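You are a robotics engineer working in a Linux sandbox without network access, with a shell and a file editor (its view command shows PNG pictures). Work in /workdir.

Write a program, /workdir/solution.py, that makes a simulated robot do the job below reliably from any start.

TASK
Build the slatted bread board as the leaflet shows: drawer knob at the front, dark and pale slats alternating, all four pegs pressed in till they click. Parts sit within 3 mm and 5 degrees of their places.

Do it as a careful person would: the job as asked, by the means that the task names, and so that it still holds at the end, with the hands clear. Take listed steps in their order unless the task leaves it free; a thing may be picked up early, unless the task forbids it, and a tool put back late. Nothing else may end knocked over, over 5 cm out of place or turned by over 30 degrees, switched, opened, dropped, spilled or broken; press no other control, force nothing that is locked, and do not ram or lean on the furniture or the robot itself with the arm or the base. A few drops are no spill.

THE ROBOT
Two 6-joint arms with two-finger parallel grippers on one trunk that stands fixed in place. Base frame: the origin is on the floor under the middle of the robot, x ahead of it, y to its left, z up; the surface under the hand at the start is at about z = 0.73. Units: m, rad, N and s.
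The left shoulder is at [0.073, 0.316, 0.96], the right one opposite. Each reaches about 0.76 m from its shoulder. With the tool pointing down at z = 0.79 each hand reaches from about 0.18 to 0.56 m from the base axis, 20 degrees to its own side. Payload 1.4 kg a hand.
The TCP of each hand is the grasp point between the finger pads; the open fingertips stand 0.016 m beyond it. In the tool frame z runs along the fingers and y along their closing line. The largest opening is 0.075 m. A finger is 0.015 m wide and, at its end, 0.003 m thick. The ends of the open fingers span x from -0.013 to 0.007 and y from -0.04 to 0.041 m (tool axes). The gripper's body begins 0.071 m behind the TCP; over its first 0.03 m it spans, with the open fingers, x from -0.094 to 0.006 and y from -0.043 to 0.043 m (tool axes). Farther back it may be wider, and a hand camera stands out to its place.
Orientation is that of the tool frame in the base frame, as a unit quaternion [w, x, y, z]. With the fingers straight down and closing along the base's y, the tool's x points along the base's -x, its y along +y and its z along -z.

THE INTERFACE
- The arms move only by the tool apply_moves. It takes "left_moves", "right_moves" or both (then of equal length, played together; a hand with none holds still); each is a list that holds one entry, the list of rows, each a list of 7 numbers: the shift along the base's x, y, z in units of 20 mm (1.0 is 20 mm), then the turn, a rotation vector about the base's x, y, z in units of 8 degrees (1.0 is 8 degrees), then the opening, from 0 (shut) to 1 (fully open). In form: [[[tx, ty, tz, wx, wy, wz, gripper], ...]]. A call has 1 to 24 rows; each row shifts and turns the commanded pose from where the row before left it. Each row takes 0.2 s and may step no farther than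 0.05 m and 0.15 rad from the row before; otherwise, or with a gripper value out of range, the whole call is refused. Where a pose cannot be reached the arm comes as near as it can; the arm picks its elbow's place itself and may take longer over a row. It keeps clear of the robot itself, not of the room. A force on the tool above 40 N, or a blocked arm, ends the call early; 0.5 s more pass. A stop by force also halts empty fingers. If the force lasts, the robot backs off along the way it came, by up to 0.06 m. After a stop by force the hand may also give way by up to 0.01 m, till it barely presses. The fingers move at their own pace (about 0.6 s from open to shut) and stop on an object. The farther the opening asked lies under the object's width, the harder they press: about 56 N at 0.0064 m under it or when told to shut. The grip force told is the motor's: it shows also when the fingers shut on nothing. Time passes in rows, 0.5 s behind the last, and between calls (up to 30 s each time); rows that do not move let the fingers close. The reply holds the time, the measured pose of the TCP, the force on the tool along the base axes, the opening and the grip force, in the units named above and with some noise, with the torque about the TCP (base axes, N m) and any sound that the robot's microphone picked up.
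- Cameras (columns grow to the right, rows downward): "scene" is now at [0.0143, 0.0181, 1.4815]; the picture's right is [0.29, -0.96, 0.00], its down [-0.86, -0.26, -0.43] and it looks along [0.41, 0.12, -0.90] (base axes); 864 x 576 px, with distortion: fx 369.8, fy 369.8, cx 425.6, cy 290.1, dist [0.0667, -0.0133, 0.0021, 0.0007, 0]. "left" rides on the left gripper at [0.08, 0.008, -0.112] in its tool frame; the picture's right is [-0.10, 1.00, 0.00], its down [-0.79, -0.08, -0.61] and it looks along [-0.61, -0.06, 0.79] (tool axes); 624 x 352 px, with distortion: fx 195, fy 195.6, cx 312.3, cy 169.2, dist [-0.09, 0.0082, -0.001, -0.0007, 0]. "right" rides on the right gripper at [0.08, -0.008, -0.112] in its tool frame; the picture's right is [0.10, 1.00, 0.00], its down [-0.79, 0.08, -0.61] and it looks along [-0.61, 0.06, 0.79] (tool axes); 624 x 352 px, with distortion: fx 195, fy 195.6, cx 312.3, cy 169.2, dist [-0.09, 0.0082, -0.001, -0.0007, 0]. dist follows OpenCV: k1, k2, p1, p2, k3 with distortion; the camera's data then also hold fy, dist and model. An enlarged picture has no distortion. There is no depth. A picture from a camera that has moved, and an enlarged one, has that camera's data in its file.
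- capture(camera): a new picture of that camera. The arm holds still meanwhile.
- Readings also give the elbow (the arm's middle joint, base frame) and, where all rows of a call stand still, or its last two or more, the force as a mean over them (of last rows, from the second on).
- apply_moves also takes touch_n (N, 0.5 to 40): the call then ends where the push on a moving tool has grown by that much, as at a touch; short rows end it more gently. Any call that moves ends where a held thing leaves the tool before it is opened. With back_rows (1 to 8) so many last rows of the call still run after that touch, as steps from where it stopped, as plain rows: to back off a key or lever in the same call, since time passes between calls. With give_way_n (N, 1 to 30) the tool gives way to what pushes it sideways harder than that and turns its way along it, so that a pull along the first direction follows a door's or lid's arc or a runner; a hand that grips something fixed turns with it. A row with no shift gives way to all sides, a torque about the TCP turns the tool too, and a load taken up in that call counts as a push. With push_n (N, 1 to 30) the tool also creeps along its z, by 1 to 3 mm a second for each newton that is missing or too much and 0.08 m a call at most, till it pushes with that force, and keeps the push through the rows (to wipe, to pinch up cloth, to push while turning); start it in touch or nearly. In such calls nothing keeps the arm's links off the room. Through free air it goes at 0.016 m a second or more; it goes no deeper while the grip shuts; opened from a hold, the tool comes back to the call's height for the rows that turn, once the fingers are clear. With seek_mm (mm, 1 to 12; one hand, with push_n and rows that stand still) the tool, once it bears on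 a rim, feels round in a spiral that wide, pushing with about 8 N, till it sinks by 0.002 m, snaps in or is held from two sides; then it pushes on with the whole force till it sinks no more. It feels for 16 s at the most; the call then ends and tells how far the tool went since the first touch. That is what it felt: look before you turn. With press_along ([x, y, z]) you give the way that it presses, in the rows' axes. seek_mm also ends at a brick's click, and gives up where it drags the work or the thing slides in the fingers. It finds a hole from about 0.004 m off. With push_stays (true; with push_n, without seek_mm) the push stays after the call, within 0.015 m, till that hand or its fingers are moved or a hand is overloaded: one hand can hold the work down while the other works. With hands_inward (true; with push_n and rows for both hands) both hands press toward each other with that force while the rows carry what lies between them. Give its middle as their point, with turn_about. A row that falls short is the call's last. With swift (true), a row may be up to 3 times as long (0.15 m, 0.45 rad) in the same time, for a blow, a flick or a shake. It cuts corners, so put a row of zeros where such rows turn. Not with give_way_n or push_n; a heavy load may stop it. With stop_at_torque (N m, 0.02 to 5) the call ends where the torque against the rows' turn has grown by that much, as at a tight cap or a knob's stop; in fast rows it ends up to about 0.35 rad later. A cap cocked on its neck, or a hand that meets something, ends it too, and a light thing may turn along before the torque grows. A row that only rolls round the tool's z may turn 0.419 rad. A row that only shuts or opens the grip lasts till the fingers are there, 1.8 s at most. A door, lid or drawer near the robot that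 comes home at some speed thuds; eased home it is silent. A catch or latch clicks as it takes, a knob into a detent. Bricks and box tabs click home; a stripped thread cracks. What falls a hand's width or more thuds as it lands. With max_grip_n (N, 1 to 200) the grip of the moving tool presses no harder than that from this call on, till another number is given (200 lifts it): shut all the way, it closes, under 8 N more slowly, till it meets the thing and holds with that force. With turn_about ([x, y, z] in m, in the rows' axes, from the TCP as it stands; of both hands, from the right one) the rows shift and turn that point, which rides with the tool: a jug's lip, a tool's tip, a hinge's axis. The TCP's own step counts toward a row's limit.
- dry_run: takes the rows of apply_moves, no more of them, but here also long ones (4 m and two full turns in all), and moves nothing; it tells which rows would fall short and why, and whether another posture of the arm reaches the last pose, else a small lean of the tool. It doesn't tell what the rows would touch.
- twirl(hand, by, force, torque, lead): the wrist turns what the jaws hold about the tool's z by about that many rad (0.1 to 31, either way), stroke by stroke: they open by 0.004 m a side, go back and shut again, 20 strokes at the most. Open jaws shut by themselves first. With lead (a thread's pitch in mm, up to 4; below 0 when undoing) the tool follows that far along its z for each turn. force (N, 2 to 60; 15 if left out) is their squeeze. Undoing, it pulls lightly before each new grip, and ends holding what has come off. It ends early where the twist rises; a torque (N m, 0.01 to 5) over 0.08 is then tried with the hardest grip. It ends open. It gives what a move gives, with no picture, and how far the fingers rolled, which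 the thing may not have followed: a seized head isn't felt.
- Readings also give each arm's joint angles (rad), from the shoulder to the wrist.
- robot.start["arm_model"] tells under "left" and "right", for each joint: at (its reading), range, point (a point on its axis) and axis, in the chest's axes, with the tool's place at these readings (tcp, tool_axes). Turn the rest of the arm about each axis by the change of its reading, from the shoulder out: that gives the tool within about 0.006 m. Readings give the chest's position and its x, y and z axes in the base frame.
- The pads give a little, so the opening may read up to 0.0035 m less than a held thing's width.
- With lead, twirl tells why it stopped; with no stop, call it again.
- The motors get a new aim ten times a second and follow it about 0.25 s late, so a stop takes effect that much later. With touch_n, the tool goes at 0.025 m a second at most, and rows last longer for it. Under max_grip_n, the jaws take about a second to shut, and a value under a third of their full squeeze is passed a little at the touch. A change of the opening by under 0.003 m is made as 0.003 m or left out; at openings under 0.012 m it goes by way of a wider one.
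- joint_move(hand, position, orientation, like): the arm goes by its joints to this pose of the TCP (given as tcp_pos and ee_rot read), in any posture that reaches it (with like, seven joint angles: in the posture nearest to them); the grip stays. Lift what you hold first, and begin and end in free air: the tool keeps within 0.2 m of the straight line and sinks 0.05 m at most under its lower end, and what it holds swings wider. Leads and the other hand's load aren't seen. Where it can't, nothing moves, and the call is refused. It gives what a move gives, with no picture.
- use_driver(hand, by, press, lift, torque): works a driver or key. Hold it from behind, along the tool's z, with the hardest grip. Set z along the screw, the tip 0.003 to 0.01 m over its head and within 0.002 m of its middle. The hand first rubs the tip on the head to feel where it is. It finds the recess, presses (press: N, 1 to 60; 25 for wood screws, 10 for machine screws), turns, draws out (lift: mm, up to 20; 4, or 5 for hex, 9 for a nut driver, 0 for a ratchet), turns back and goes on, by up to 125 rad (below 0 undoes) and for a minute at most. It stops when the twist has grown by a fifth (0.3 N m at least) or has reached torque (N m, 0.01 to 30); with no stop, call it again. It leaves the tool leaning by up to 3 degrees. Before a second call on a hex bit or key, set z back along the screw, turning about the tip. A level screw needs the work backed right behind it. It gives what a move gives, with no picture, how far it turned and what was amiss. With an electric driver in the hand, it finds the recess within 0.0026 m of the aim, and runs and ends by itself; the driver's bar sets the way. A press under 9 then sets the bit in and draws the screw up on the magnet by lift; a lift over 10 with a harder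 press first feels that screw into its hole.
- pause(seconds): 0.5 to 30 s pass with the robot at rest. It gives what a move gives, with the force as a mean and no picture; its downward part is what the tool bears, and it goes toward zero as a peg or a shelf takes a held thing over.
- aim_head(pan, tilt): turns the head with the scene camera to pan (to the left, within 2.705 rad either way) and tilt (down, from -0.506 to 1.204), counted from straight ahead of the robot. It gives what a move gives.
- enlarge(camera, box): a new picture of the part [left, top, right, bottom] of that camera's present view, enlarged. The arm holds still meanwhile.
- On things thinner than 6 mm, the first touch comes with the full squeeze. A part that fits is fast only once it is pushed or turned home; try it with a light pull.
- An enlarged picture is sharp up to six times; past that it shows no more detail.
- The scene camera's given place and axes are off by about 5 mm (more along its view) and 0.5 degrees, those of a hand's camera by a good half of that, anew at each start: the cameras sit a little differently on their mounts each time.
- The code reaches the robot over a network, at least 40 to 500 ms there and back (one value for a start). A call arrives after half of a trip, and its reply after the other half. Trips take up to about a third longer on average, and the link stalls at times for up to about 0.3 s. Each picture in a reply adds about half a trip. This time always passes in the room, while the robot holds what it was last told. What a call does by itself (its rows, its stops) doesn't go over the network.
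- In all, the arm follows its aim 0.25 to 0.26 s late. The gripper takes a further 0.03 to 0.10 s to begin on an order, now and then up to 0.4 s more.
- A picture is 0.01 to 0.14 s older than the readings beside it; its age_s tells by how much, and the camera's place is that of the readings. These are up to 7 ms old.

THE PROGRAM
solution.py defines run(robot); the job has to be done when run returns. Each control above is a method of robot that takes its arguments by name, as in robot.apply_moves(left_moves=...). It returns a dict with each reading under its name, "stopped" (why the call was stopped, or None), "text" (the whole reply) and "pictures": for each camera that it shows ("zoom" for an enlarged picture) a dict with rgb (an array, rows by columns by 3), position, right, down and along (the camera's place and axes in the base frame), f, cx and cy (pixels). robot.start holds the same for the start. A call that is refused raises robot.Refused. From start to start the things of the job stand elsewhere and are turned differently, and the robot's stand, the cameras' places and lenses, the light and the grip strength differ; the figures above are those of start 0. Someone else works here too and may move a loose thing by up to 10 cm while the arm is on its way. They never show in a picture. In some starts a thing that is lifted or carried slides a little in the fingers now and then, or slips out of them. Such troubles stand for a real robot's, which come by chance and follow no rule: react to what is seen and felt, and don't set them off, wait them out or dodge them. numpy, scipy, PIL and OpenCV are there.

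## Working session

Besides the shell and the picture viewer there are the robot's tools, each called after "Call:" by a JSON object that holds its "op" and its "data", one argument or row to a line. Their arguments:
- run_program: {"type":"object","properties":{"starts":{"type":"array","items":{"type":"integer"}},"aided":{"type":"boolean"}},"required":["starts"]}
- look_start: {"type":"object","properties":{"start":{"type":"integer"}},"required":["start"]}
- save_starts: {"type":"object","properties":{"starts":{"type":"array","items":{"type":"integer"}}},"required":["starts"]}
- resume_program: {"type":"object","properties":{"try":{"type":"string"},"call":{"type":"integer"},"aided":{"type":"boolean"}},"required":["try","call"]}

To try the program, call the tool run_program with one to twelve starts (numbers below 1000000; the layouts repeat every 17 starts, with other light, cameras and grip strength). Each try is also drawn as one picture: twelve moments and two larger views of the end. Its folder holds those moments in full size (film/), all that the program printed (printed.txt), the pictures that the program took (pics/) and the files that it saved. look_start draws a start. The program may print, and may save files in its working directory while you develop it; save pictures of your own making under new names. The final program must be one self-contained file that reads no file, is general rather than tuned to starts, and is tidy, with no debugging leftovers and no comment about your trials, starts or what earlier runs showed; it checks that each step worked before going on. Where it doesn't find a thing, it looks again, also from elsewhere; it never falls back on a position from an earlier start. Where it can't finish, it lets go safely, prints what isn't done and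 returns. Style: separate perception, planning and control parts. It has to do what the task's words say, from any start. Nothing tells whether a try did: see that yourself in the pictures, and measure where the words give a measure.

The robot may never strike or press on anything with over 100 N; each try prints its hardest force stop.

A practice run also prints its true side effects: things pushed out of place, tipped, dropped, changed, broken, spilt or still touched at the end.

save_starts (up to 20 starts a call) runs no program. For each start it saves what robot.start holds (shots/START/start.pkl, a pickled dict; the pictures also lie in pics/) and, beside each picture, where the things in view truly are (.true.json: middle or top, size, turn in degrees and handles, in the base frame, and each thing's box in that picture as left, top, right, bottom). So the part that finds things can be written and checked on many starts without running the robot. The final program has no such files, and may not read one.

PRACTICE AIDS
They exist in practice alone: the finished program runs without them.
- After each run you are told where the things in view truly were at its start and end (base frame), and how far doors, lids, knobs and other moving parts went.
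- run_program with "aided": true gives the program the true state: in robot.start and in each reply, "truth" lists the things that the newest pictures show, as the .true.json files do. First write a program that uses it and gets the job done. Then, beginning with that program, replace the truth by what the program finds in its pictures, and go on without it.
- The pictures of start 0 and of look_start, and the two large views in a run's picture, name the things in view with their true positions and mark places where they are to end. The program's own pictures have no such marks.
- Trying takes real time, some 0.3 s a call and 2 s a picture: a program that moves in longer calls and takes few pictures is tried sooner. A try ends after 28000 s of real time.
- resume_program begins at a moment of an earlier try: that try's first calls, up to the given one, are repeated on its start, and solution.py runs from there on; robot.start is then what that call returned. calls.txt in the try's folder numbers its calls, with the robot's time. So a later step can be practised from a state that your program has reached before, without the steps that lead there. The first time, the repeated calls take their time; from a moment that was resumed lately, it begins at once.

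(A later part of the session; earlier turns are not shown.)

```bash
cd /workdir; cat src/25_find.py src/27_table.py src/30_arm.py
```

```text
# ---------------------------------------------------------------------------
# Perception: finding the parts in the scene camera's pictures
# ---------------------------------------------------------------------------

def hues(rgb):
    """Log brightness, red against blue, and green against both."""
    log = np.log(np.asarray(rgb, np.float32) + 8)
    r, g, b = log[..., 0], log[..., 1], log[..., 2]
    return np.stack([(r + g + b) / 3, r - b, g - (r + b) / 2], -1)


def ramp(x, low, high):
    return np.clip((x - low) / (high - low), 0, 1)


def likeness(colour, hue):
    """How like a material each pixel is; hue is taken relative to the mats' hue."""
    light, red, green = np.moveaxis(hue, -1, 0)
    plain = ramp(np.abs(green - 0.03), 0.17, 0.09)
    return {
        "mat": lambda: ramp(red, 0.25, 0.12) * ramp(light, -0.9, -0.55) * plain,
        "wood": lambda: ramp(red, 0.7, 0.88) * ramp(light, -0.9, -0.3) * plain,
        "pale": lambda: ramp(np.abs(red - 0.42), 0.22, 0.1) * ramp(light, 0.05, 0.45) * plain,
        "dark": lambda: (ramp(red, 0.28, 0.42) * ramp(light, -0.05, -0.25)
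                         * ramp(np.abs(green + 0.1), 0.15, 0.07)),
        "green": lambda: ramp(green, 0.12, 0.2),
        "red": lambda: ramp(green, -0.2, -0.3) * ramp(red, 0.7, 0.95),
    }[colour]()


class PlanView:
    """Pictures of one camera, laid flat onto level planes over the table."""

    CELL = 2 * MM

    def __init__(self, views, low, high):
        self.views, self.low = views, np.array(low, float)
        self.eye = views[0].frame.T[:3, 3]
        xs, ys = (np.arange(a, b, self.CELL) for a, b in zip(low, high))
        self.xy = np.stack(np.meshgrid(xs, ys, indexing="ij"), -1)
        hue = self.hue(TABLE_Z)
        lit = hue[hue[..., 0] > 4.3]
        self.mat_hue = np.median(lit[lit[:, 1] < np.percentile(lit[:, 1], 3) + 0.1], axis=0)

    def hue(self, z):
        points = np.dstack([self.xy, np.full(self.xy.shape[:2], z)])
        rgb = np.zeros(points.shape, np.float32)
        for view in self.views:
            rgb = np.where(view.shows(points, 0)[..., None], view.sample(view.project(points)[0]), rgb)
        return hues(rgb)

    def map(self, colour, z, known):
        """Likeness to a colour on the plane at z, without what the known bodies explain."""
        mask = np.zeros(self.xy.shape[:2], np.uint8)
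        for body in known:
            for corners in body.shape.pieces:
                rays = carry(body.T, corners) - self.eye
                flat = self.eye[:2] + rays[:, :2] * (z - self.eye[2]) / np.minimum(rays[:, 2:], -0.05)
                cells = np.rint((flat - self.low) / self.CELL).astype(np.int32)[:, ::-1]
                cv2.fillConvexPoly(mask, cv2.convexHull(cells.copy()), 1)
        free = cv2.dilate(mask, np.ones((3, 3))) == 0
        return (likeness(colour, self.hue(z) - self.mat_hue) * free).astype(np.float32)

    def matches(self, picture, inside, size, yaws, count):
        """The best places (x, y, yaw) of a figure; inside(x, y, margin) draws it in mm."""
        steps = np.arange(-size, size + 1, self.CELL / MM)
        x, y = np.meshgrid(steps, steps, indexing="ij")
        best, best_yaw = np.full(picture.shape, -1.0), np.zeros(picture.shape)
        for yaw in yaws:
            u, v = x * np.cos(yaw) + y * np.sin(yaw), y * np.cos(yaw) - x * np.sin(yaw)
            core, rim = inside(u, v, 0), inside(u, v, 9) & ~inside(u, v, 2)
            kernel = (core / core.sum() - 0.8 * rim / rim.sum()).astype(np.float32)
            score = cv2.filter2D(picture, -1, kernel, borderType=cv2.BORDER_CONSTANT)
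            best_yaw[score > best] = yaw
            best = np.maximum(best, score)
        found = []
        for _ in range(count):
            cell = np.unravel_index(best.argmax(), best.shape)
            if best[cell] < 0.15:
                break
            middle, yaw = self.xy[cell], best_yaw[cell]
            found.append((*middle, yaw))
            dx, dy = np.moveaxis((self.xy - middle) / MM, -1, 0)
            best[inside(dx * np.cos(yaw) + dy * np.sin(yaw),
                        dy * np.cos(yaw) - dx * np.sin(yaw), 3)] = -1
        return found


def rectangle(half_x, half_y, middle_y=0):
    return lambda x, y, m: (np.abs(x) <= half_x + m) & (np.abs(y - middle_y) <= half_y + m)


def disc(radius):
    return lambda x, y, m: np.hypot(x, y) <= radius + m


def peg_figure(x, y, margin):
    """A lying peg, seen about its middle, with the head toward +y."""
    return rectangle(4, 31)(x, y, margin) | rectangle(8, 6, 25)(x, y, margin)


def lying_peg(x, y, z, yaw):
    """The pose of a peg that lies on its head's rim and its tip, given its middle."""
    return (flat_pose(x, y, z + 6.3 * MM, yaw) @ turn(x=-85.3 * DEG)
            @ pose((0, 0, -PEG_LENGTH / 2 * MM)))


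Figure = namedtuple("Figure", "colour inside middle height yaws quarters")
ANY_YAW = range(0, 180, 3)
FIGURES = {
    "mat": Figure("mat", rectangle(165, 160), 0, MAT_HEIGHT, range(-30, 31, 3), (0,)),
    "base": Figure("wood", rectangle(100, 110), 0, BASE_TOP, ANY_YAW, (0, 1, 2, 3)),
    "drawer": Figure("green", rectangle(74, 103), -11, 16, ANY_YAW, (0, 2)),
    "rail": Figure("wood", rectangle(12, 110), 0, 28, ANY_YAW, (0, 2)),
    "back": Figure("wood", rectangle(8, 75), 0, 26, ANY_YAW, (0,)),
    "keeper": Figure("dark", rectangle(12, 110), 0, 7, ANY_YAW, (0,)),
    "dark": Figure("dark", rectangle(6, 94), 0, 9, ANY_YAW, (0,)),
    "pale": Figure("pale", rectangle(6, 94), 0, 12, ANY_YAW, (0,)),
    "full holder": Figure("red", disc(9), 0, 54, (0,), (0,)),
    "holder": Figure("pale", disc(10), 0, 28, (0,), (0,)),
    "peg": Figure("red", peg_figure, 0, 6, range(0, 360, 10), (0, 2)),
}
KIT = {"base": 1, "drawer": 1, "rail": 2, "back": 1, "keeper": 2, "dark": 4, "pale": 3, "peg": 4}
TIPPED = {"rail": (0, 90, -90), "back": (0, 90)}
RACKED, RACK_Z = ("keeper", "dark", "pale"), TABLE_Z + 16 * MM


def on_rack(body):
    return body.kind in RACKED and abs(body.T[2, 3] - RACK_Z) < 2 * MM


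def leeway(body, shift, angle):
    """The spread of a body's pose if it may only slide and turn on what it rests on."""
    if body.kind == "peg" and abs(body.T[2, 2]) < 0.5:
        return spread((shift, 0.2, shift), (0.3, 3 * angle, 0.01))
    if body.kind in ROUND:
        angle = 0.01
    upward = np.abs(body.T[2, :3]) > 0.7
    return spread(np.where(upward, 0.05, shift), np.where(upward, angle, 0.02))


def footprint_has(body, xy, margin=0.0):
    low, high = body.shape.bounds
    local = (np.asarray(xy)[..., :2] - body.T[:2, 3]) @ body.T[:2, :2]
    return ((local > low[:2] - margin) & (local < high[:2] + margin)).all(-1)


def ground_z(bodies, xy):
    """The height of the table, mat or base at a place."""
    tops = [b.corners[:8, 2].max() for b in bodies
            if b.kind in ("mat", "base") and footprint_has(b, xy)]
    return max(tops + [TABLE_Z])


def heights(bodies, xy):
    """The height of the highest thing at each of some places."""
    above = np.r_[xy.mean(0), TABLE_Z + 50]
    rays = np.c_[xy, np.full(len(xy), TABLE_Z)] - above
    return above[2] + cast(above, rays, bodies)[0] * rays[:, 2]


def resting(bodies, kind, x, y, yaw, roll=0.0):
    """The pose in which a part, rolled about its length, comes to lie on what is there."""
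    corners = carry(turn(y=roll), SHAPES[kind].corners)
    low, high = corners.min(0), corners.max(0)
    across, along = np.meshgrid(np.linspace(-0.45, 0.45, 3) * (high - low)[0],
                                np.linspace(-0.49, 0.49, 61) * (high - low)[1])
    xy = np.c_[across.ravel(), along.ravel()] @ rotation(UP * yaw)[:2, :2].T + (x, y)
    under = heights(bodies, xy).reshape(along.shape).max(1)
    slopes = np.linspace(-0.4, 0.4, 161)
    levels = (under - slopes[:, None] * along[:, 0]).max(1)
    k = np.argmin(levels + 1e-3 * np.abs(slopes))
    return (flat_pose(x, y, levels[k], yaw) @ turn(x=np.arctan(slopes[k]))
            @ pose((-(low[0] + high[0]) / 2, -(low[1] + high[1]) / 2, -low[2])) @ turn(y=roll))


class Finder:
    """Proposes poses from colour and keeps those that the edges bear out."""

    def __init__(self, plan, bodies, racks=()):
        self.plan, self.bodies, self.racks = plan, bodies, list(racks)

    def find(self, kind, count, least=0.55):
        """Adds up to count more bodies of a kind; gives the new ones."""
        if count <= 0:
            return []
        figure = FIGURES[kind]
        explained = [b for b in self.bodies if b.kind not in ("mat", "robot")
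                     and (b.kind != "base" or figure.colour == "wood")]
        plane = TABLE_Z + (figure.height + (0 if kind in ("mat", "base") else MAT_HEIGHT)) * MM
        picture = self.plan.map(figure.colour, plane, explained)
        size = int(np.linalg.norm(np.ptp(SHAPES[kind].corners, axis=0)) / MM / 4) * 2 + 14
        yaws, found = np.array(figure.yaws) * DEG, []
        for x, y, yaw in self.plan.matches(picture, figure.inside, size, yaws, 2 * count + 3):
            found += self.try_poses(kind, self.guesses(kind, plane, x, y, yaw), least)
            if len(found) == count:
                break
        return found

    def find_near(self, lost, least=0.6):
        """Looks round the place where a part was last known to be."""
        kind, (x, y, _), yaw = lost.kind, lost.centre, yaw_of(lost.T)
        if kind == "peg":
            return []
        under = self.bodies + self.racks
        for step in (0, 1):
            poses = []
            for across, along, swing in itertools.product(range(-step, step + 1), repeat=3):
                xy = (x, y) + rotation(UP * yaw)[:2, :2] @ (across * 16 * MM, along * 16 * MM)
                poses += [resting(under, kind, *xy, yaw + swing * 8 * DEG, roll * DEG)
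                          for roll in TIPPED.get(kind, (0,))]
            found = self.try_poses(kind, poses + [lost.T], least + 0.12 * (1 - step))
            if found:
                return found
        return []

    def try_poses(self, kind, poses, least):
        """Adds a body at the pose that is borne out best, if that is good enough."""
        trials = [Body(kind, T) for T in poses]
        if not trials:
            return []
        shares = [self.settle(body) for body in trials]
        best = np.argmax([s + 0.1 * on_rack(b) for s, b in zip(shares, trials)])
        body, share = trials[best], shares[best]
        if 0.3 < share < 0.8 and kind in KIT and kind != "base":
            share = self.try_tilted(body, share)
        if share < least or self.clashes(body):
            return []
        self.bodies.append(body)
        return [body]

    def on_base(self, xy):
        return any(b.kind == "base" and footprint_has(b, xy, 10 * MM) for b in self.bodies)

    def guesses(self, kind, plane, x, y, yaw):
        figure, eye = FIGURES[kind], self.plan.eye
        levels = [TABLE_Z if kind in ("mat", "base") else ground_z(self.bodies, (x, y))]
        if kind in RACKED and abs(levels[0] - TABLE_Z - MAT_HEIGHT * MM) < MM:
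            levels.append(RACK_Z)
        if kind == "peg":
            levels += [TABLE_Z + z * MM for z in (RAIL_TOP, KEEPER_TOP) if self.on_base((x, y))]
        elif kind in ROUND and self.on_base((x, y)):
            return
        for z, quarter in itertools.product(levels, figure.quarters):
            xy = eye[:2] + ((x, y) - eye[:2]) * (z + figure.height * MM - eye[2]) / (plane - eye[2])
            heading = yaw + quarter * np.pi / 2
            yield (lying_peg(*xy, z, heading) if kind == "peg"
                   else flat_pose(*xy, z, heading) @ pose((0, -figure.middle * MM, 0)))
        if self.racks and kind in KIT and kind not in ("base", "peg"):
            for quarter, roll in itertools.product(figure.quarters, TIPPED.get(kind, (0,))):
                xy = x, y
                for _ in range(3):
                    T = resting(self.bodies + self.racks, kind, *xy, yaw + quarter * np.pi / 2, roll * DEG)
                    z = T[2, 3] + figure.height * MM
                    xy = eye[:2] + ((x, y) - eye[:2]) * (z - eye[2]) / (plane - eye[2])
                yield T

    def fit(self, body, freedom):
        return Fit(self.plan.views, self.bodies + [body], {body: freedom}, [body])

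    def settle(self, body):
        """Fits a body from a rough pose; gives the share of its edges that is borne out."""
        fit = self.fit(body, leeway(body, 5, 2)).search(14 * MM, 600)
        share, count = fit.refine(5 * MM, 3 * MM, 1.9 * MM).support()
        return share if count > 15 else 0.0

    def try_tilted(self, body, share):
        """A part may rest with one end on something."""
        fit = self.fit(body, spread(4, (2.5, 2.5, 0.01) if body.kind == "peg" else (2.5, 1.5, 2)))
        tilted = fit.refine(6 * MM, 4 * MM, 3 * MM, 1.9 * MM).support()[0]
        if tilted < share + 0.12:
            fit.undo()
            return share
        return tilted

    def clashes(self, body):
        """Whether a body's axis runs inside another one, so that it is a double."""
        low, high = body.shape.bounds
        along = np.eye(3)[np.argmax(high - low)] * (high - low).max()
        axis = carry(body.T, (low + high) / 2 + np.linspace(-0.4, 0.4, 9)[:, None] * along)
        for other in self.bodies:
            if other.kind not in ("mat", "base", "robot", "drawer") or other.kind == body.kind:
                local, (a, b) = carry(inverse(other.T), axis), other.shape.bounds
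                if ((local > a) & (local < b)).all(1).sum() > 4:
                    return True
        return False

    def count(self, kind):
        return sum(b.kind == kind for b in self.bodies)

    def find_kit(self):
        """Looks for every part that isn't known."""
        for kind in list(KIT)[1:-1]:
            self.find(kind, KIT[kind] - self.count(kind))
        if self.count("peg") < KIT["peg"]:
            self.bodies[:] = [b for b in self.bodies if b.kind != "holder" or self.has_peg(b)]
            for full in self.find("full holder", KIT["peg"] - self.count("peg"), 0.6):
                self.bodies.remove(full)
                self.bodies += [Body("holder", full.T), Body("peg", full.T)]
            self.find("holder", KIT["peg"] - self.count("holder"))
            self.find("peg", KIT["peg"] - self.count("peg"))

    def has_peg(self, holder):
        return any(b.kind == "peg" and np.linalg.norm(b.T[:3, 3] - holder.T[:3, 3]) < 5 * MM
                   for b in self.bodies)


class Table:
    """What is known to be on the table."""

    CELL = 4 * MM

    def __init__(self):
        self.bodies, self.racks, self.lost, self.base = [], [], [], None
        self.area = np.array([0.12, -0.75]), np.array([0.8, 0.8])
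        self.fence = np.array([-1.0, -0.45, TABLE_Z]), np.array([0.7, 1.0, 2.0])

    def of_kind(self, *kinds):
        return [b for b in self.bodies if b.kind in kinds]

    def loose(self, *kinds):
        return [b for b in self.of_kind(*kinds) if b.parent is None]

    def nearest(self, kind, point):
        return min(self.of_kind(kind), key=lambda b: np.linalg.norm(b.centre - point))

    def board(self):
        return [b for b in self.bodies if self.base in b.chain()]

    def obstacles(self):
        return self.bodies + self.racks

    def bound(self):
        """Keeps the work over the mats: a wall or the leaflet may stand beyond them."""
        corners = np.vstack([mat.corners for mat in self.of_kind("mat")])
        low, high = corners.min(0), corners.max(0)
        self.area = low[:2] - (0.08, 0.1), high[:2] + (0.08, 0.1)
        self.fence = (np.array([-1.0, min(low[1] - 0.09, -0.42), TABLE_Z]),
                      np.array([high[0] + 0.1, max(high[1] + 0.15, 0.6), 2.0]))

    def add_racks(self):
        """Slats and keeper strips lie across two bars each."""
        for kinds in (("dark", "pale"), ("keeper",)):
            parts = [b for b in self.of_kind(*kinds) if on_rack(b)]
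            if not parts:
                continue
            heading = np.median([(yaw_of(b.T) + np.pi / 2) % np.pi - np.pi / 2 for b in parts])
            across, along = (np.array([b.T[:2, 3] for b in parts]) @ rotation(UP * heading)[:2, :2]).T
            shape = Shape()
            for y in np.median(along) / MM + np.array([-60, 60]):
                shape.box((across.min() / MM - 24, across.max() / MM + 24), (y - 5, y + 5), (-8, 0), "pale")
            self.racks.append(Body("rack", flat_pose(0, 0, RACK_Z, heading), shape=shape))

    def cells(self, xy):
        low, high = self.area
        return tuple(np.moveaxis(np.rint((np.clip(xy, low, high) - low) / self.CELL).astype(int), -1, 0))

    def floor_plan(self, part):
        """The height of what a part could be put on, and where something else is in the way."""
        size = np.array(self.cells(self.area[1])) + 1
        levels, blocked = np.full(size, TABLE_Z, np.float32), np.ones(size, np.uint8)

        def draw(picture, points, value):
            outline = np.array(self.cells(points[:, :2]), np.int32).T[:, ::-1].copy()
            cv2.fillConvexPoly(picture, cv2.convexHull(outline), float(value))

        mats = np.vstack([mat.corners for mat in self.of_kind("mat")])
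        for shift in (-0.02, 0.0):
            draw(blocked, mats + (shift, 0, 0), 0)
        for body in self.obstacles():
            for k, piece in enumerate(body.shape.pieces if body is not part else ()):
                points = carry(body.T, piece)
                if body.kind in ("mat", "base") and k == 0:
                    draw(levels, points, points[:, 2].max())
                elif np.ptp(piece[:, 2]) > 1.2 * MM:
                    draw(blocked, points, 1)
        return levels, blocked > 0


# ---------------------------------------------------------------------------
# The arms: kinematics, and what the readings miss
# ---------------------------------------------------------------------------

class Kinematics:
    """An arm of swing, three pitch joints, side tilt and roll, in its own joint angles."""

    JOINTS = (0, 1, 3, 4, 5, 6)

    def __init__(self, model, chest):
        points = carry(chest, model["point"])[list(self.JOINTS)]
        axes = (np.array(model["axis"]) @ chest[:3, :3].T)[list(self.JOINTS)]
        tool = chest @ pose(model["tcp"], np.array(model["tool_axes"]).T)
        wrist = points[5] + axes[5] * ((points[4] - points[5]) @ axes[5])
        self.foot = np.r_[points[0, :2], points[1, 2]]
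        self.links = np.linalg.norm(np.diff([self.foot, *points[1:4], wrist], axis=0), axis=1)
        self.wrist = carry(inverse(tool), wrist)
        q = self.joints(tool)
        own_axes = [UP] + [rotation(UP * q[0])[:, 1]] * 3
        own_axes += [rotation(UP * q[0]) @ rotation((0, q[1:4].sum(), 0))[:, 0], tool[:3, 2]]
        sign = np.sign((axes * own_axes).sum(1))
        travel = (np.array(model["range"]) - np.array(model["at"])[:, None])[list(self.JOINTS)]
        self.low, self.high = np.sort(q[:, None] + sign[:, None] * travel, axis=1).T

    def forward(self, q):
        T = pose(self.foot) @ turn(z=q[0]) @ pose((self.links[0], 0, 0))
        for angle, length in zip(q[1:4], self.links[1:]):
            T = T @ turn(y=angle) @ pose((0, 0, length))
        return T @ turn(x=q[4]) @ turn(z=q[5]) @ pose(-self.wrist)

    def joints(self, T):
        """Joint angles for any number of tool poses; out of reach, the elbow's is negative."""
        R = T[..., :3, :3]
        x, y, z = np.moveaxis(R @ self.wrist + T[..., :3, 3] - self.foot, -1, 0)
        swing = np.arctan2(y, x)
        c, s = np.cos(swing)[..., None], np.sin(swing)[..., None]
        out, side = c * R[..., 0, :] + s * R[..., 1, :], c * R[..., 1, :] - s * R[..., 0, :]
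        pitch = np.arctan2(out[..., 2], R[..., 2, 2]) % (2 * np.pi)
        shoulder, upper, fore, hand = self.links
        r, z = np.hypot(x, y) - shoulder - hand * np.sin(pitch), z - hand * np.cos(pitch)
        cosine = (r * r + z * z - upper ** 2 - fore ** 2) / (2 * upper * fore)
        elbow = np.arccos(np.clip(cosine, -1, 1))
        lean = np.arctan2(r, z) - np.arctan2(fore * np.sin(elbow), upper + fore * np.cos(elbow))
        return np.stack([swing, lean, elbow - np.maximum(cosine - 1, 0), pitch - lean - elbow,
                         -np.arcsin(np.clip(side[..., 2], -1, 1)),
                         np.arctan2(side[..., 0], side[..., 1])], -1)


class Calibration:
    """A Kalman filter for the joints' offsets and the arm's place in the room.

    It turns the pose that the motors read into the true one and back.
    """

    PIVOT = pose((0.38, 0.0, 0.8))
    DRIFT = np.r_[np.full(6, 0.06 * DEG), spread(0.9, 0.12)]

    def __init__(self, kinematics):
        self.kinematics, self.state = kinematics, np.zeros(12)
        self.covariance = np.diag(np.r_[np.array([1, 1.2, 1, 3, 1.3, 3]) * DEG, spread(14, 0.6)] ** 2)
        usual = pose(kinematics.foot * (1, 0.5, 0) + (0.3, 0, 0.82)) @ turn(y=np.pi)
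        self.update(usual, usual, np.diag(spread(6, 100) ** 2))

    def stand(self, state):
        return self.PIVOT @ nudge(state[6:]) @ inverse(self.PIVOT)

    def true(self, reading, state=None):
        state = self.state if state is None else state
        q = self.kinematics.joints(reading)
        rest = inverse(self.kinematics.forward(q)) @ reading
        return self.stand(state) @ self.kinematics.forward(q + state[:6]) @ rest

    def reading(self, true):
        T = inverse(self.stand(self.state)) @ true
        q = self.kinematics.joints(T)
        return self.kinematics.forward(q - self.state[:6]) @ inverse(self.kinematics.forward(q)) @ T

    def room(self, true):
        """How far, in rad, true poses are from a joint stop, or a stretched or folded arm."""
        kinematics = self.kinematics
        q = kinematics.joints(inverse(self.stand(self.state)) @ true) - self.state[:6]
        to_stops = np.minimum(q - kinematics.low, kinematics.high - q).min(-1)
        to_stretched, to_folded = 0.3 * (q[..., 2] - 0.3), 2.74 - q[..., 2] - 0.25 * np.maximum(q[..., 3], 0)
        return np.minimum(to_stops, np.minimum(to_stretched, to_folded))

    def slope(self, reading):
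        T = self.true(reading)
        return np.array([offset(T, self.true(reading, self.state + 1e-3 * e)) / 1e-3
                         for e in np.eye(12)]).T

    def doubt(self, reading):
        H = self.slope(reading)
        return np.sqrt(np.diag(H @ self.covariance @ H.T))

    def drift(self, before, after):
        """The model holds less well the farther the arm has gone."""
        way = offset(before, after)
        amount = min(np.linalg.norm(way[:3]) / 0.2 + np.linalg.norm(way[3:]) / 1.0 + 0.05, 2.0)
        self.covariance = self.covariance + np.diag(self.DRIFT ** 2) * amount

    def update(self, reading, seen, covariance):
        H = self.slope(reading)
        gain = self.covariance @ H.T @ np.linalg.inv(H @ self.covariance @ H.T + covariance)
        self.state = self.state + gain @ offset(self.true(reading), seen)
        self.covariance = self.covariance - gain @ H @ self.covariance
```

```bash
cd /workdir; cat src/40_plan.py src/50_control.py
```

```text
# ---------------------------------------------------------------------------
# Planning: grasps, resting places and routes
# ---------------------------------------------------------------------------

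# site: a frame on the part at the fingertips' level, with y along what is gripped;
# shifts: where along it to grip, toward the hand's camera (best first, then the range);
# spares: by how much the fingers open beyond the width, if there is room
Grip = namedtuple("Grip", "width site shifts spares rolls")
SLAT_GRIP = Grip(12, pose((0, 0, 2 * MM)), (25, -20, 50), (14, 7), (0, 8, 15, 22))
GRIPS = {
    "rail": Grip(24, pose((0, 0, 13 * MM)), (35, -15, 70), (20, 9), (0, 8)),
    "back": Grip(16, pose((0, 0, 16 * MM)), (5, -25, 45), (18, 9), (0, 8, 15, 22)),
    "drawer": Grip(6, flat_pose(0, -112.75 * MM, 19.5 * MM, np.pi / 2), (30, -55, 55), (16, 8), (0, 8)),
    "dark": SLAT_GRIP,
    "pale": SLAT_GRIP,
    "keeper": Grip(24, pose((0, 0, 2 * MM)), (35, -15, 70), (14, 7), (0, 8, 14, 20)),
    "peg": Grip(16, pose((0, 0, 56 * MM)), None, (12, 7), (0,)),
}
ONTO = pose(R=np.array([[0.0, 1, 0], [1, 0, 0], [0, 0, -1]]))
TIP = 16 * MM
FINGERTIP = np.array([0.6, 0, 15.5]) * MM
HOVER = 45 * MM
LETTING_GO = 6 * MM

# Tool poses in a part's frame, what each costs in sight and hold, and the width that it grips
Grasps = namedtuple("Grasps", "poses costs widths")


def bar_grasps(grip):
    best, first, last = grip.shifts
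    for pitch, shift, spin in itertools.product(range(-30, 36, 5), range(first, last + 1, 10), (0, np.pi)):
        tips = pose((0, shift * MM, 6 * MM * abs(np.sin(pitch * DEG))))
        yield (grip.site @ turn(z=spin) @ tips @ ONTO @ turn(y=-pitch * DEG) @ pose((0, 0, -TIP)),
               abs(pitch) / 15 + ((shift - best) / 25) ** 2, grip.width * MM)


def head_grasps(grip):
    """With the pitch at zero the peg points along the fingers; above zero the camera sees its tip."""
    for pitch, spin in itertools.product(range(-10, 61, 5), range(0, 360, 20)):
        depth = (2.7 if 25 <= pitch < 65 else 4.5) * MM
        yield (grip.site @ turn(z=spin * DEG) @ ONTO @ turn(y=-pitch * DEG) @ pose((0, 0, depth - TIP)),
               abs(pitch - 15) / 20 + max(pitch - 50, 0) / 4, grip.width * MM)


def lying_grasps():
    """Ways to lift a lying peg out of a tight spot: by its head, by its shaft or between its ends."""
    holds = []
    for (z, width, cost), pitch, lean, flip in itertools.product(
            ((56, 16, 0), (60, 16, 0.7), (16, 8, 1), (7, 8, 1.3)), range(55, 130, 10), (0, 10, -10, 20, -20), (1, -1)):
        holds.append((pose((0, 0, z * MM)) @ turn(z=lean * DEG) @ ONTO @ turn(y=pitch * DEG) @ turn(z=(1 - flip) * np.pi / 2),
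                      cost + abs(pitch - 85) / 25 + abs(lean) / 8, width * MM))
    for lean, flip in itertools.product(range(-30, 31, 6), (1, -1)):
        holds.append((pose((0, 0, PEG_LENGTH / 2 * MM)) @ turn(z=lean * DEG) @ ONTO @ turn(y=np.pi / 2)
                      @ turn(z=flip * np.pi / 2), 2.5 + abs(lean) / 12, PEG_LENGTH * MM))
    for T, cost, width in holds:
        lying = lying_peg(0, 0, 0, 0) @ T
        T = T @ pose((-np.clip(-12 * lying[2, 0], -3, 3) * MM, 0, 0))
        corners = [(x * MM, y * (width / 2 + 6 * MM), 0) for x in (-5.3, 6.5) for y in (-1, 1)]
        height = carry(lying_peg(0, 0, 0, 0) @ T, corners)[:, 2].min()
        depth = min((height - 0.7 * MM) / -lying[2, 2], 5 * MM)
        if depth > 0.8 * MM:
            yield T @ pose((0, 0, depth - TIP)), cost + max(3 - depth / MM, 0), width


def tabulated(grasps):
    return Grasps(*map(np.array, zip(*grasps)))


GRASPS = {kind: tabulated((head_grasps if kind == "peg" else bar_grasps)(grip)) for kind, grip in GRIPS.items()}
LYING_GRASPS = tabulated(lying_grasps())
SKINS = {kind: SHAPES[kind].skin(7 * MM) for kind in GRIPS}
FINGER_SKIN = np.vstack([(lambda p: p[p[:, 2] > -15 * MM])(FINGERS[1].skin(3 * MM)),
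                         (lambda p: p[p[:, 2] <= -15 * MM])(FINGERS[1].skin(9 * MM))])
BODY_SKIN = np.vstack([PALM.skin(16 * MM), CAMERA_ARM.skin(12 * MM)])


def gripper_points(opening):
    """Points on the gripper, and the room that each wants around it."""
    finger = FINGER_SKIN + (0, opening / 2, 0)
    points = np.vstack([finger, finger * (1, -1, 1), BODY_SKIN])
    return points, np.clip(0.9 * MM + 0.06 * (TIP - points[:, 2]), 0, 7 * MM)


class Planner:
    """Chooses how to take parts and where to put them, clear of all that is on the table."""

    def __init__(self, hands, table):
        self.hands, self.table = hands, table

    def gap(self, points, wanted, without=()):
        """By how much points in the room miss everything, beyond the room they want."""
        wanted = np.broadcast_to(wanted, len(points))
        low, high = self.table.fence
        gap = (np.minimum(points - low, high - points).min(1) - wanted).min()
        near = points[:, 2] - wanted < TABLE_Z + 0.11
        points, wanted = points[near], wanted[near]
        for body in self.table.obstacles() if len(points) else ():
            if body in without:
                continue
            local, (a, b) = carry(inverse(body.T), points), body.shape.bounds
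            if body.kind in ROUND:
                local = np.c_[np.hypot(local[:, 0], local[:, 1]), 0 * local[:, 1], local[:, 2]]
            some = np.maximum(a - local, local - b).max(1) - wanted < gap
            if some.any():
                blocks, local = body.shape.blocks, local[some, None]
                outside = np.maximum(blocks[:, 0] - local, local - blocks[:, 1]).max(2).min(1)
                gap = min(gap, (outside - wanted[some]).min())
        return gap

    def clear(self, T, opening, without=()):
        points, wanted = gripper_points(opening)
        return self.gap(carry(T, points), wanted, without) > 0

    @staticmethod
    def strain(hand, T):
        """The cost of working at tool poses: higher where a step went wrong, infinite out of reach."""
        room = hand.model.room(T)
        above = hand.model.room(pose(UP * 0.6 * HOVER) @ T)
        cost = (np.maximum(0.22 - room, 0) / 0.1) ** 2
        for bad in hand.mishaps:
            cost = cost + 2.0 * ((np.linalg.norm(T[..., :2, 3] - bad[:2, 3], axis=-1) < 15 * MM)
                                 & (np.linalg.norm(T[..., :3, :3] - bad[:3, :3], axis=(-1, -2)) < 0.2))
        return np.where((room > 0.025) & (above > 0), cost, np.inf)

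    @staticmethod
    def rolled(part, grasp, roll):
        """The tool's pose for a grasp, leant about the part's length; the part then follows."""
        site = GRIPS[part.kind].site @ pose((0, 0, 4 * MM))
        return part.T @ site @ turn(y=roll * DEG) @ inverse(site) @ grasp

    def picks(self, hand, part, grasps):
        """For each grasp of a part where it lies: the cost, and the roll that it needs."""
        rolls = np.array([sign * r for r in GRIPS[part.kind].rolls for sign in (1, -1)][1:])
        cost = np.array([self.strain(hand, self.rolled(part, grasps.poses, r)) + abs(r) / 3.5 for r in rolls])
        if part.kind == "peg" and grasps is not LYING_GRASPS:
            cost[:, np.abs((part.T @ grasps.poses)[:, 2, 1]) > 0.12] = np.inf
        return cost.min(0) + grasps.costs, rolls[cost.argmin(0)]

    def opening_for(self, part, T, width):
        """The widest opening with which the fingers fit round a part, or None."""
        openings = (width + spare * MM for spare in GRIPS[part.kind].spares)
        return next((opening for opening in openings if self.clear(T, opening)), None)

    def can_leave(self, part, goal, grasp, width):
        """Whether the fingers fit, and can open, with a part at a goal."""
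        before = part.local
        part.put(goal)
        fits = self.clear(goal @ grasp, width + LETTING_GO)
        part.local = before
        return fits

    def direct(self, part, goals):
        """The cheapest way of taking a part to one of the goals in one grasp."""
        grasps, best = GRASPS[part.kind], None
        for hand in self.hands:
            pick, rolls = self.picks(hand, part, grasps)
            total = pick + self.strain(hand, goals[:, None] @ grasps.poses)
            for _ in range(400):
                g, n = np.unravel_index(total.argmin(), total.shape)
                grasp, width = grasps.poses[n], grasps.widths[n]
                if total[g, n] >= (best.cost if best else np.inf):
                    break
                if self.opening_for(part, self.rolled(part, grasp, rolls[n]), width) is None:
                    total[:, n] = np.inf
                elif not self.can_leave(part, goals[g], grasp, width):
                    total[g, n] = np.inf
                else:
                    best = Move(total[g, n], hand, part, grasp, width, rolls[n], None)
        return best

    def rests(self, part):
        """Poses in which a part can be put down on something level and free."""
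        low, high = self.table.area
        xs, ys = np.arange(low[0], high[0], 20 * MM), np.arange(low[1], high[1], 20 * MM)
        a, b = part.shape.bounds
        overhang = 0 if part.kind == "peg" else 5
        if part.kind == "peg":
            lying, a, b = lying_peg(0, 0, 0, 0), (-8 * MM, -31 * MM), (8 * MM, 31 * MM)
        else:
            lying = pose((-(a[0] + b[0]) / 2, -(a[1] + b[1]) / 2, 0))
            a, b = -(b - a) / 2, (b - a) / 2
        levels, blocked = self.table.floor_plan(part)
        outline = np.array([(x, y) for x in np.linspace(a[0] - 8 * MM, b[0] + 8 * MM, 5)
                            for y in np.linspace(a[1] - 8 * MM, b[1] + 8 * MM, 25)])
        middles, poses = np.array(list(itertools.product(xs, ys))), []
        for yaw in np.arange(0, 360, 15) * DEG:
            cells = self.table.cells(middles[:, None] + outline @ rotation(UP * yaw)[:2, :2].T)
            under, middle = levels[cells], levels[self.table.cells(middles)]
            level = np.abs(under - middle[:, None]) < MM
            bearing = level.reshape(len(middles), 5, 25)[:, :, overhang:25 - overhang].all((1, 2))
            good = bearing & (level | (under < middle[:, None])).all(1) & ~blocked[cells].any(1)
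            poses += [flat_pose(*xy, z, yaw) @ lying for xy, z in zip(middles[good], middle[good])]
        return np.array(poses).reshape(-1, 4, 4)

    def finishing(self, hand, part, goals, grasps):
        """For each grasp: the cost of leaving a part at the best of the goals."""
        costs = self.strain(hand, goals[:, None] @ grasps.poses)
        return np.array([next((costs[g, n] for g in np.argsort(costs[:, n])[:24] if np.isfinite(costs[g, n])
                               and self.can_leave(part, goals[g], grasp, width)), np.inf)
                         for n, (grasp, width) in enumerate(zip(grasps.poses, grasps.widths))]) + grasps.costs

    def by_way_of(self, part, goals):
        """The first of two moves that take a part to a goal with a new grasp in between."""
        first = second = GRASPS[part.kind]
        rests = self.rests(part)
        if not len(rests) or (part.kind == "peg" and part.T[2, 2] > 0.5):
            return None
        if part.kind == "peg":
            level = (np.abs((rests[0] @ second.poses)[:, 2, 1]) < 0.12) & ((rests[0] @ second.poses)[:, 2, 2] < -0.79)
            first, second = LYING_GRASPS, Grasps(*(column[level] for column in second))
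        rests = rests[np.random.default_rng(0).permutation(len(rests))[:1500]]
        way = np.linalg.norm(rests[:, :2, 3] - goals[0, :2, 3], axis=1) / 0.3
        picks = [self.picks(hand, part, first) for hand in self.hands]
        there = np.array([self.strain(hand, rests[:, None] @ first.poses) + pick
                          for hand, (pick, _) in zip(self.hands, picks)])
        on = np.array([self.strain(hand, rests[:, None] @ second.poses) + self.finishing(hand, part, goals, second)
                       for hand in self.hands])
        for _ in range(1500):
            total = there.min((0, 2)) + on.min((0, 2)) + way
            k = total.argmin()
            if not np.isfinite(total[k]):
                break
            i, n = np.unravel_index(there[:, k].argmin(), there[:, k].shape)
            j, m = np.unravel_index(on[:, k].argmin(), on[:, k].shape)
            grasp, width, roll = first.poses[n], first.widths[n], picks[i][1][n]
            if self.opening_for(part, self.rolled(part, grasp, roll), width) is None:
                there[i, :, n] = np.inf
            elif not self.can_leave(part, rests[k], grasp, width):
                there[:, k, n] = np.inf
            elif not self.can_leave(part, rests[k], second.poses[m], second.widths[m] + 6 * MM):
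                on[:, k, m] = np.inf
            else:
                return Move(total[k] + REGRASP_COST, self.hands[i], part, grasp, width, roll, rests[k])
        return None

    def move_for(self, parts, goals):
        """The next move that brings one of the parts toward one of the goals, or None."""
        moves = [m for m in (self.direct(part, goals) for part in parts) if m]
        for part in parts:
            if min([m.cost for m in moves if m.rest is None] + [np.inf]) > REGRASP_COST + 3 and all(
                    m.rest is None for m in moves):
                moves += [m for m in [self.by_way_of(part, goals)] if m]
        return min(moves, key=lambda move: move.cost, default=None)

    def goal_for(self, hand, goals):
        """The number of the nearest goal that suits the way in which the load lies in the hand, or None."""
        part, grasp = hand.load, inverse(hand.load.local)
        way = np.linalg.norm(goals[:, :3, 3] - part.T[:3, 3], axis=1) / 0.3
        twist = np.linalg.norm(goals[:, :3, :3] - part.T[:3, :3], axis=(1, 2)) / 10
        costs = self.strain(hand, goals @ grasp) + way + twist
        return next((k for k in np.argsort(costs)[:500] if np.isfinite(costs[k])
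                     and self.can_leave(part, goals[k], grasp, hand.load_width)), None)

    def rest_for(self, hand):
        """A free place for the load as it is held; a peg may also go into an empty holder."""
        rests = self.rests(hand.load)
        if hand.load.kind == "peg":
            pegs = [peg.T[:3, 3] for peg in self.table.loose("peg")]
            rests = np.array([*rests] + [
                holder.T @ turn(z=spin * DEG) for holder in self.table.of_kind("holder") for spin in range(0, 360, 20)
                if all(np.linalg.norm(peg - holder.T[:3, 3]) > 5 * MM for peg in pegs)])
        k = self.goal_for(hand, rests)
        if k is None:
            raise Setback("there is no place for the %s" % hand.load.kind)
        return rests[k]

    def press_for(self, peg):
        """The hand and the tool's pose, as upright as can be, for shut fingertips on a peg's head."""
        head, options = carry(peg.T, (0, 0, PEG_LENGTH * MM)), []
        for hand, lean, yaw in itertools.product(self.hands, range(0, 31, 3), range(0, 360, 20)):
            sideways = unit(np.cross(head - hand.model.kinematics.foot, UP))
            T = pose(head) @ turn(*sideways * lean * DEG) @ turn(z=yaw * DEG) @ ONTO @ pose(-FINGERTIP)
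            options.append((self.strain(hand, T) + lean / 2 + 1.5 * hand.parked, hand, T))
        for cost, hand, T in sorted(options, key=lambda option: option[0]):
            if np.isfinite(cost) and self.clear(T, 0.0, [peg]):
                return hand, T
        raise Setback("no hand can press the peg")

    def route(self, hand, goal):
        """Legs of tool poses from where the hand is to a goal: up, across as low as is safe, down."""
        start, (points, _) = hand.frame.T, gripper_points(hand.opening)
        if hand.load:
            points = np.vstack([points[::3], carry(hand.load.local, SKINS[hand.load.kind])])
        swing = yaw_of(goal @ inverse(start))
        floor = min(carry(T, points)[:, 2].min() for T in (start, goal))
        fallback = None
        for height in floor + np.arange(0, 0.16, 0.015):
            for winding in sorted(swing + np.array([0, 2, -2]) * np.pi, key=abs)[:2]:
                across = [self.eased(hand, T, points, height) for T in self.sweep(hand, start, goal, winding)]
                room = hand.model.room(np.array(across)).min()
                if room < -0.02:
                    continue
                gap = min(self.gap(carry(T, points), 14 * MM, [hand.load]) for T in across)
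                legs = [[start, across[0]], across, [across[-1], goal]]
                if gap > 0:
                    return legs
                if gap > -10 * MM and (fallback is None or gap > fallback[0]):
                    fallback = gap, legs
        if fallback is None:
            raise Setback("no clear way for the %s hand" % hand.side)
        return fallback[1]

    @staticmethod
    def sweep(hand, start, goal, winding):
        """Poses with the wrist on a straight line and the tool turning about the vertical."""
        wrist = hand.model.kinematics.wrist
        a, b = carry(start, wrist), carry(goal, wrist)
        rest = rotvec(inverse(turn(z=winding) @ start) @ goal)
        count = int(np.linalg.norm(b - a) / 0.02 + (abs(winding) + np.linalg.norm(rest)) / 0.12) + 2
        return [pose(a + t * (b - a), turn(z=t * winding) @ start @ turn(*t * rest)) @ pose(-wrist)
                for t in np.linspace(0, 1, count)]

    @staticmethod
    def eased(hand, T, points, height):
        """A pose raised till all points are above a height, and leant outward if the arm needs it."""
        sideways = unit(np.cross(T[:3, 3] - hand.model.kinematics.foot, UP))
        for lean in np.arange(0, 31, 2) * DEG:
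            leant = pose(T[:3, 3], turn(*sideways * lean) @ T)
            leant[2, 3] += max(height - carry(leant, points)[:, 2].min(), 0)
            if hand.model.room(leant) > 0.01:
                break
        return leant


# rest is where the part is to be put down for a new grasp, or None
Move = namedtuple("Move", "cost hand part grasp width roll rest")
REGRASP_COST = 6.0


# ---------------------------------------------------------------------------
# Control: one hand
# ---------------------------------------------------------------------------

FULL_OPENING = 75 * MM
ROW_SHIFT, ROW_TURN, ROWS_PER_CALL = 20 * MM, 8 * DEG, 24
FAST, GENTLE = 40 * MM, 8 * MM


def between(A, B, t):
    return pose(A[:3, 3] + t * (B[:3, 3] - A[:3, 3]), A @ turn(*t * rotvec(inverse(A) @ B)))


def paced(poses, step, ease=True):
    """Poses for successive rows along a path; eased, it starts and ends at half speed."""
    ways = [offset(A, B) for A, B in zip(poses, poses[1:])]
    angle = min(step / 0.08, 0.125)
    lengths = [max(np.linalg.norm(w[:3]) / step, np.linalg.norm(w[3:]) / angle, 1e-6) for w in ways]
    marks = np.r_[0, np.cumsum(lengths)]
    speeds = np.ones(int(np.ceil(marks[-1])))
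    if ease and marks[-1] > 0.5:
        speeds = np.r_[0.5, speeds[1:], 0.5]
    places = np.interp(np.cumsum(speeds) / speeds.sum() * marks[-1], marks, np.arange(len(marks)))
    starts = np.minimum(places.astype(int), len(ways) - 1)
    return [between(poses[k], poses[k + 1], p - k) for k, p in zip(starts, places)]


class Hand:
    """Moves one arm to true poses, and knows where its fingers, camera and load are."""

    def __init__(self, robot, side):
        self.robot, self.side, start = robot, side, robot.start
        model = start["arm_model"][side]
        chest = pose(start["chest position"], np.array(start["chest axes"]).T)
        self.model = Calibration(Kinematics(model, chest))
        self.reading = self.command = chest @ pose(model["tcp"], np.array(model["tool_axes"]).T)
        self.lens = start["pictures"][side]
        self.mount = inverse(self.reading) @ camera_pose(self.lens)
        self.seen_at = self.reading
        self.frame = Frame(self.reading)
        self.camera = Frame(self.mount, self.frame)
        self.fingers = {s: Body("robot", np.eye(4), self.frame, FINGERS[s], False) for s in FINGERS}
        self.bodies = [Body("robot", np.eye(4), self.frame, PALM, False), *self.fingers.values()]
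        self.opening, self.load, self.parked, self.calibrated = FULL_OPENING, None, False, False
        self.load_width, self.shortfall, self.mishaps = 0.0, 0.0, []
        self.take_in(start)

    def take_in(self, reply):
        self.reply = reply
        self.reading = pose(reply[self.side + "_tcp_pos"], from_quaternion(reply[self.side + "_ee_rot"]))
        self.width = reply[self.side + "_width"]
        self.frame.local = self.model.true(self.reading)
        for side, finger in self.fingers.items():
            finger.local = pose((0, side * self.width / 2, 0))

    def play(self, poses, **options):
        """One row for each true pose; gives why it was stopped, or None."""
        rows = []
        for T in poses:
            T = self.command if T is None else self.model.reading(T)
            shift, twist = T[:3, 3] - self.command[:3, 3], rotvec(T @ inverse(self.command))
            count = int(max(np.linalg.norm(shift) / 0.049, np.linalg.norm(twist) / 0.148)) + 1
            row = [*shift / ROW_SHIFT / count, *twist / ROW_TURN / count, self.opening / FULL_OPENING]
            rows += [[float(x) for x in row]] * count
            self.command = T
        self.parked = False
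        for first in range(0, len(rows), ROWS_PER_CALL):
            moves = {self.side + "_moves": [rows[first:first + ROWS_PER_CALL]]}
            self.take_in(self.robot.apply_moves(**moves, **options))
            if self.reply["stopped"] or "push_n" in options:
                self.command = self.reading
            self.mind_load()
            if self.reply["stopped"]:
                return self.reply["stopped"]
        return None

    def mind_load(self):
        part = self.load
        if part and (self.width < self.load_width - 4 * MM or "left the tool" in (self.reply["stopped"] or "")):
            part.ride_on(None)
            self.load = None
            raise Setback("the %s slipped out of the fingers" % part.kind)

    def trace(self, poses, step=GENTLE):
        """Goes through poses that may bring it into light touch with the work."""
        path = [self.aim] + list(poses)
        stopped = self.play([T for leg in zip(path, path[1:]) for T in paced(leg, step, ease=False)])
        if stopped:
            raise Setback(stopped)

    @property
    def aim(self):
        return self.model.true(self.command)

    def follow(self, legs, step=FAST):
        """Goes along paths in free air, and takes up half of what the arm then falls short by."""
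        legs = [[self.aim] + legs[0][1:]] + legs[1:]
        stopped = self.play([T for leg in legs for T in paced(leg, step)])
        if stopped:
            raise Setback(stopped)
        self.shortfall = np.linalg.norm(self.command[:3, 3] - self.reading[:3, 3])
        self.command = between(self.command, self.reading, 0.5)

    def go(self, T, step=FAST):
        self.follow([[self.aim, T]], step)

    def settle(self, T, points, tolerance, tries=4):
        """Goes to a pose till the given points of the tool are within tolerance of their places."""
        for _ in range(tries):
            miss = carry(self.frame.T, points) - carry(T, points)
            if np.linalg.norm(miss * (1, 1, 0.4), axis=1).max() < tolerance:
                break
            self.go(T, GENTLE)
            if self.shortfall > 8 * MM:
                raise Setback("something holds the %s hand back" % self.side)

    def set_opening(self, opening):
        self.opening = opening
        return self.play([None])

    def picture(self, box):
        """An enlarged picture from the hand's camera; the hand's pose is taken from it."""
        picture = self.robot.enlarge(camera=self.side, box=list(box))["pictures"]["zoom"]
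        self.reading = camera_pose(picture) @ inverse(self.mount)
        self.model.drift(self.seen_at, self.reading)
        self.seen_at = self.reading
        self.frame.local = self.model.true(self.reading)
        return View(picture, self.camera)
```

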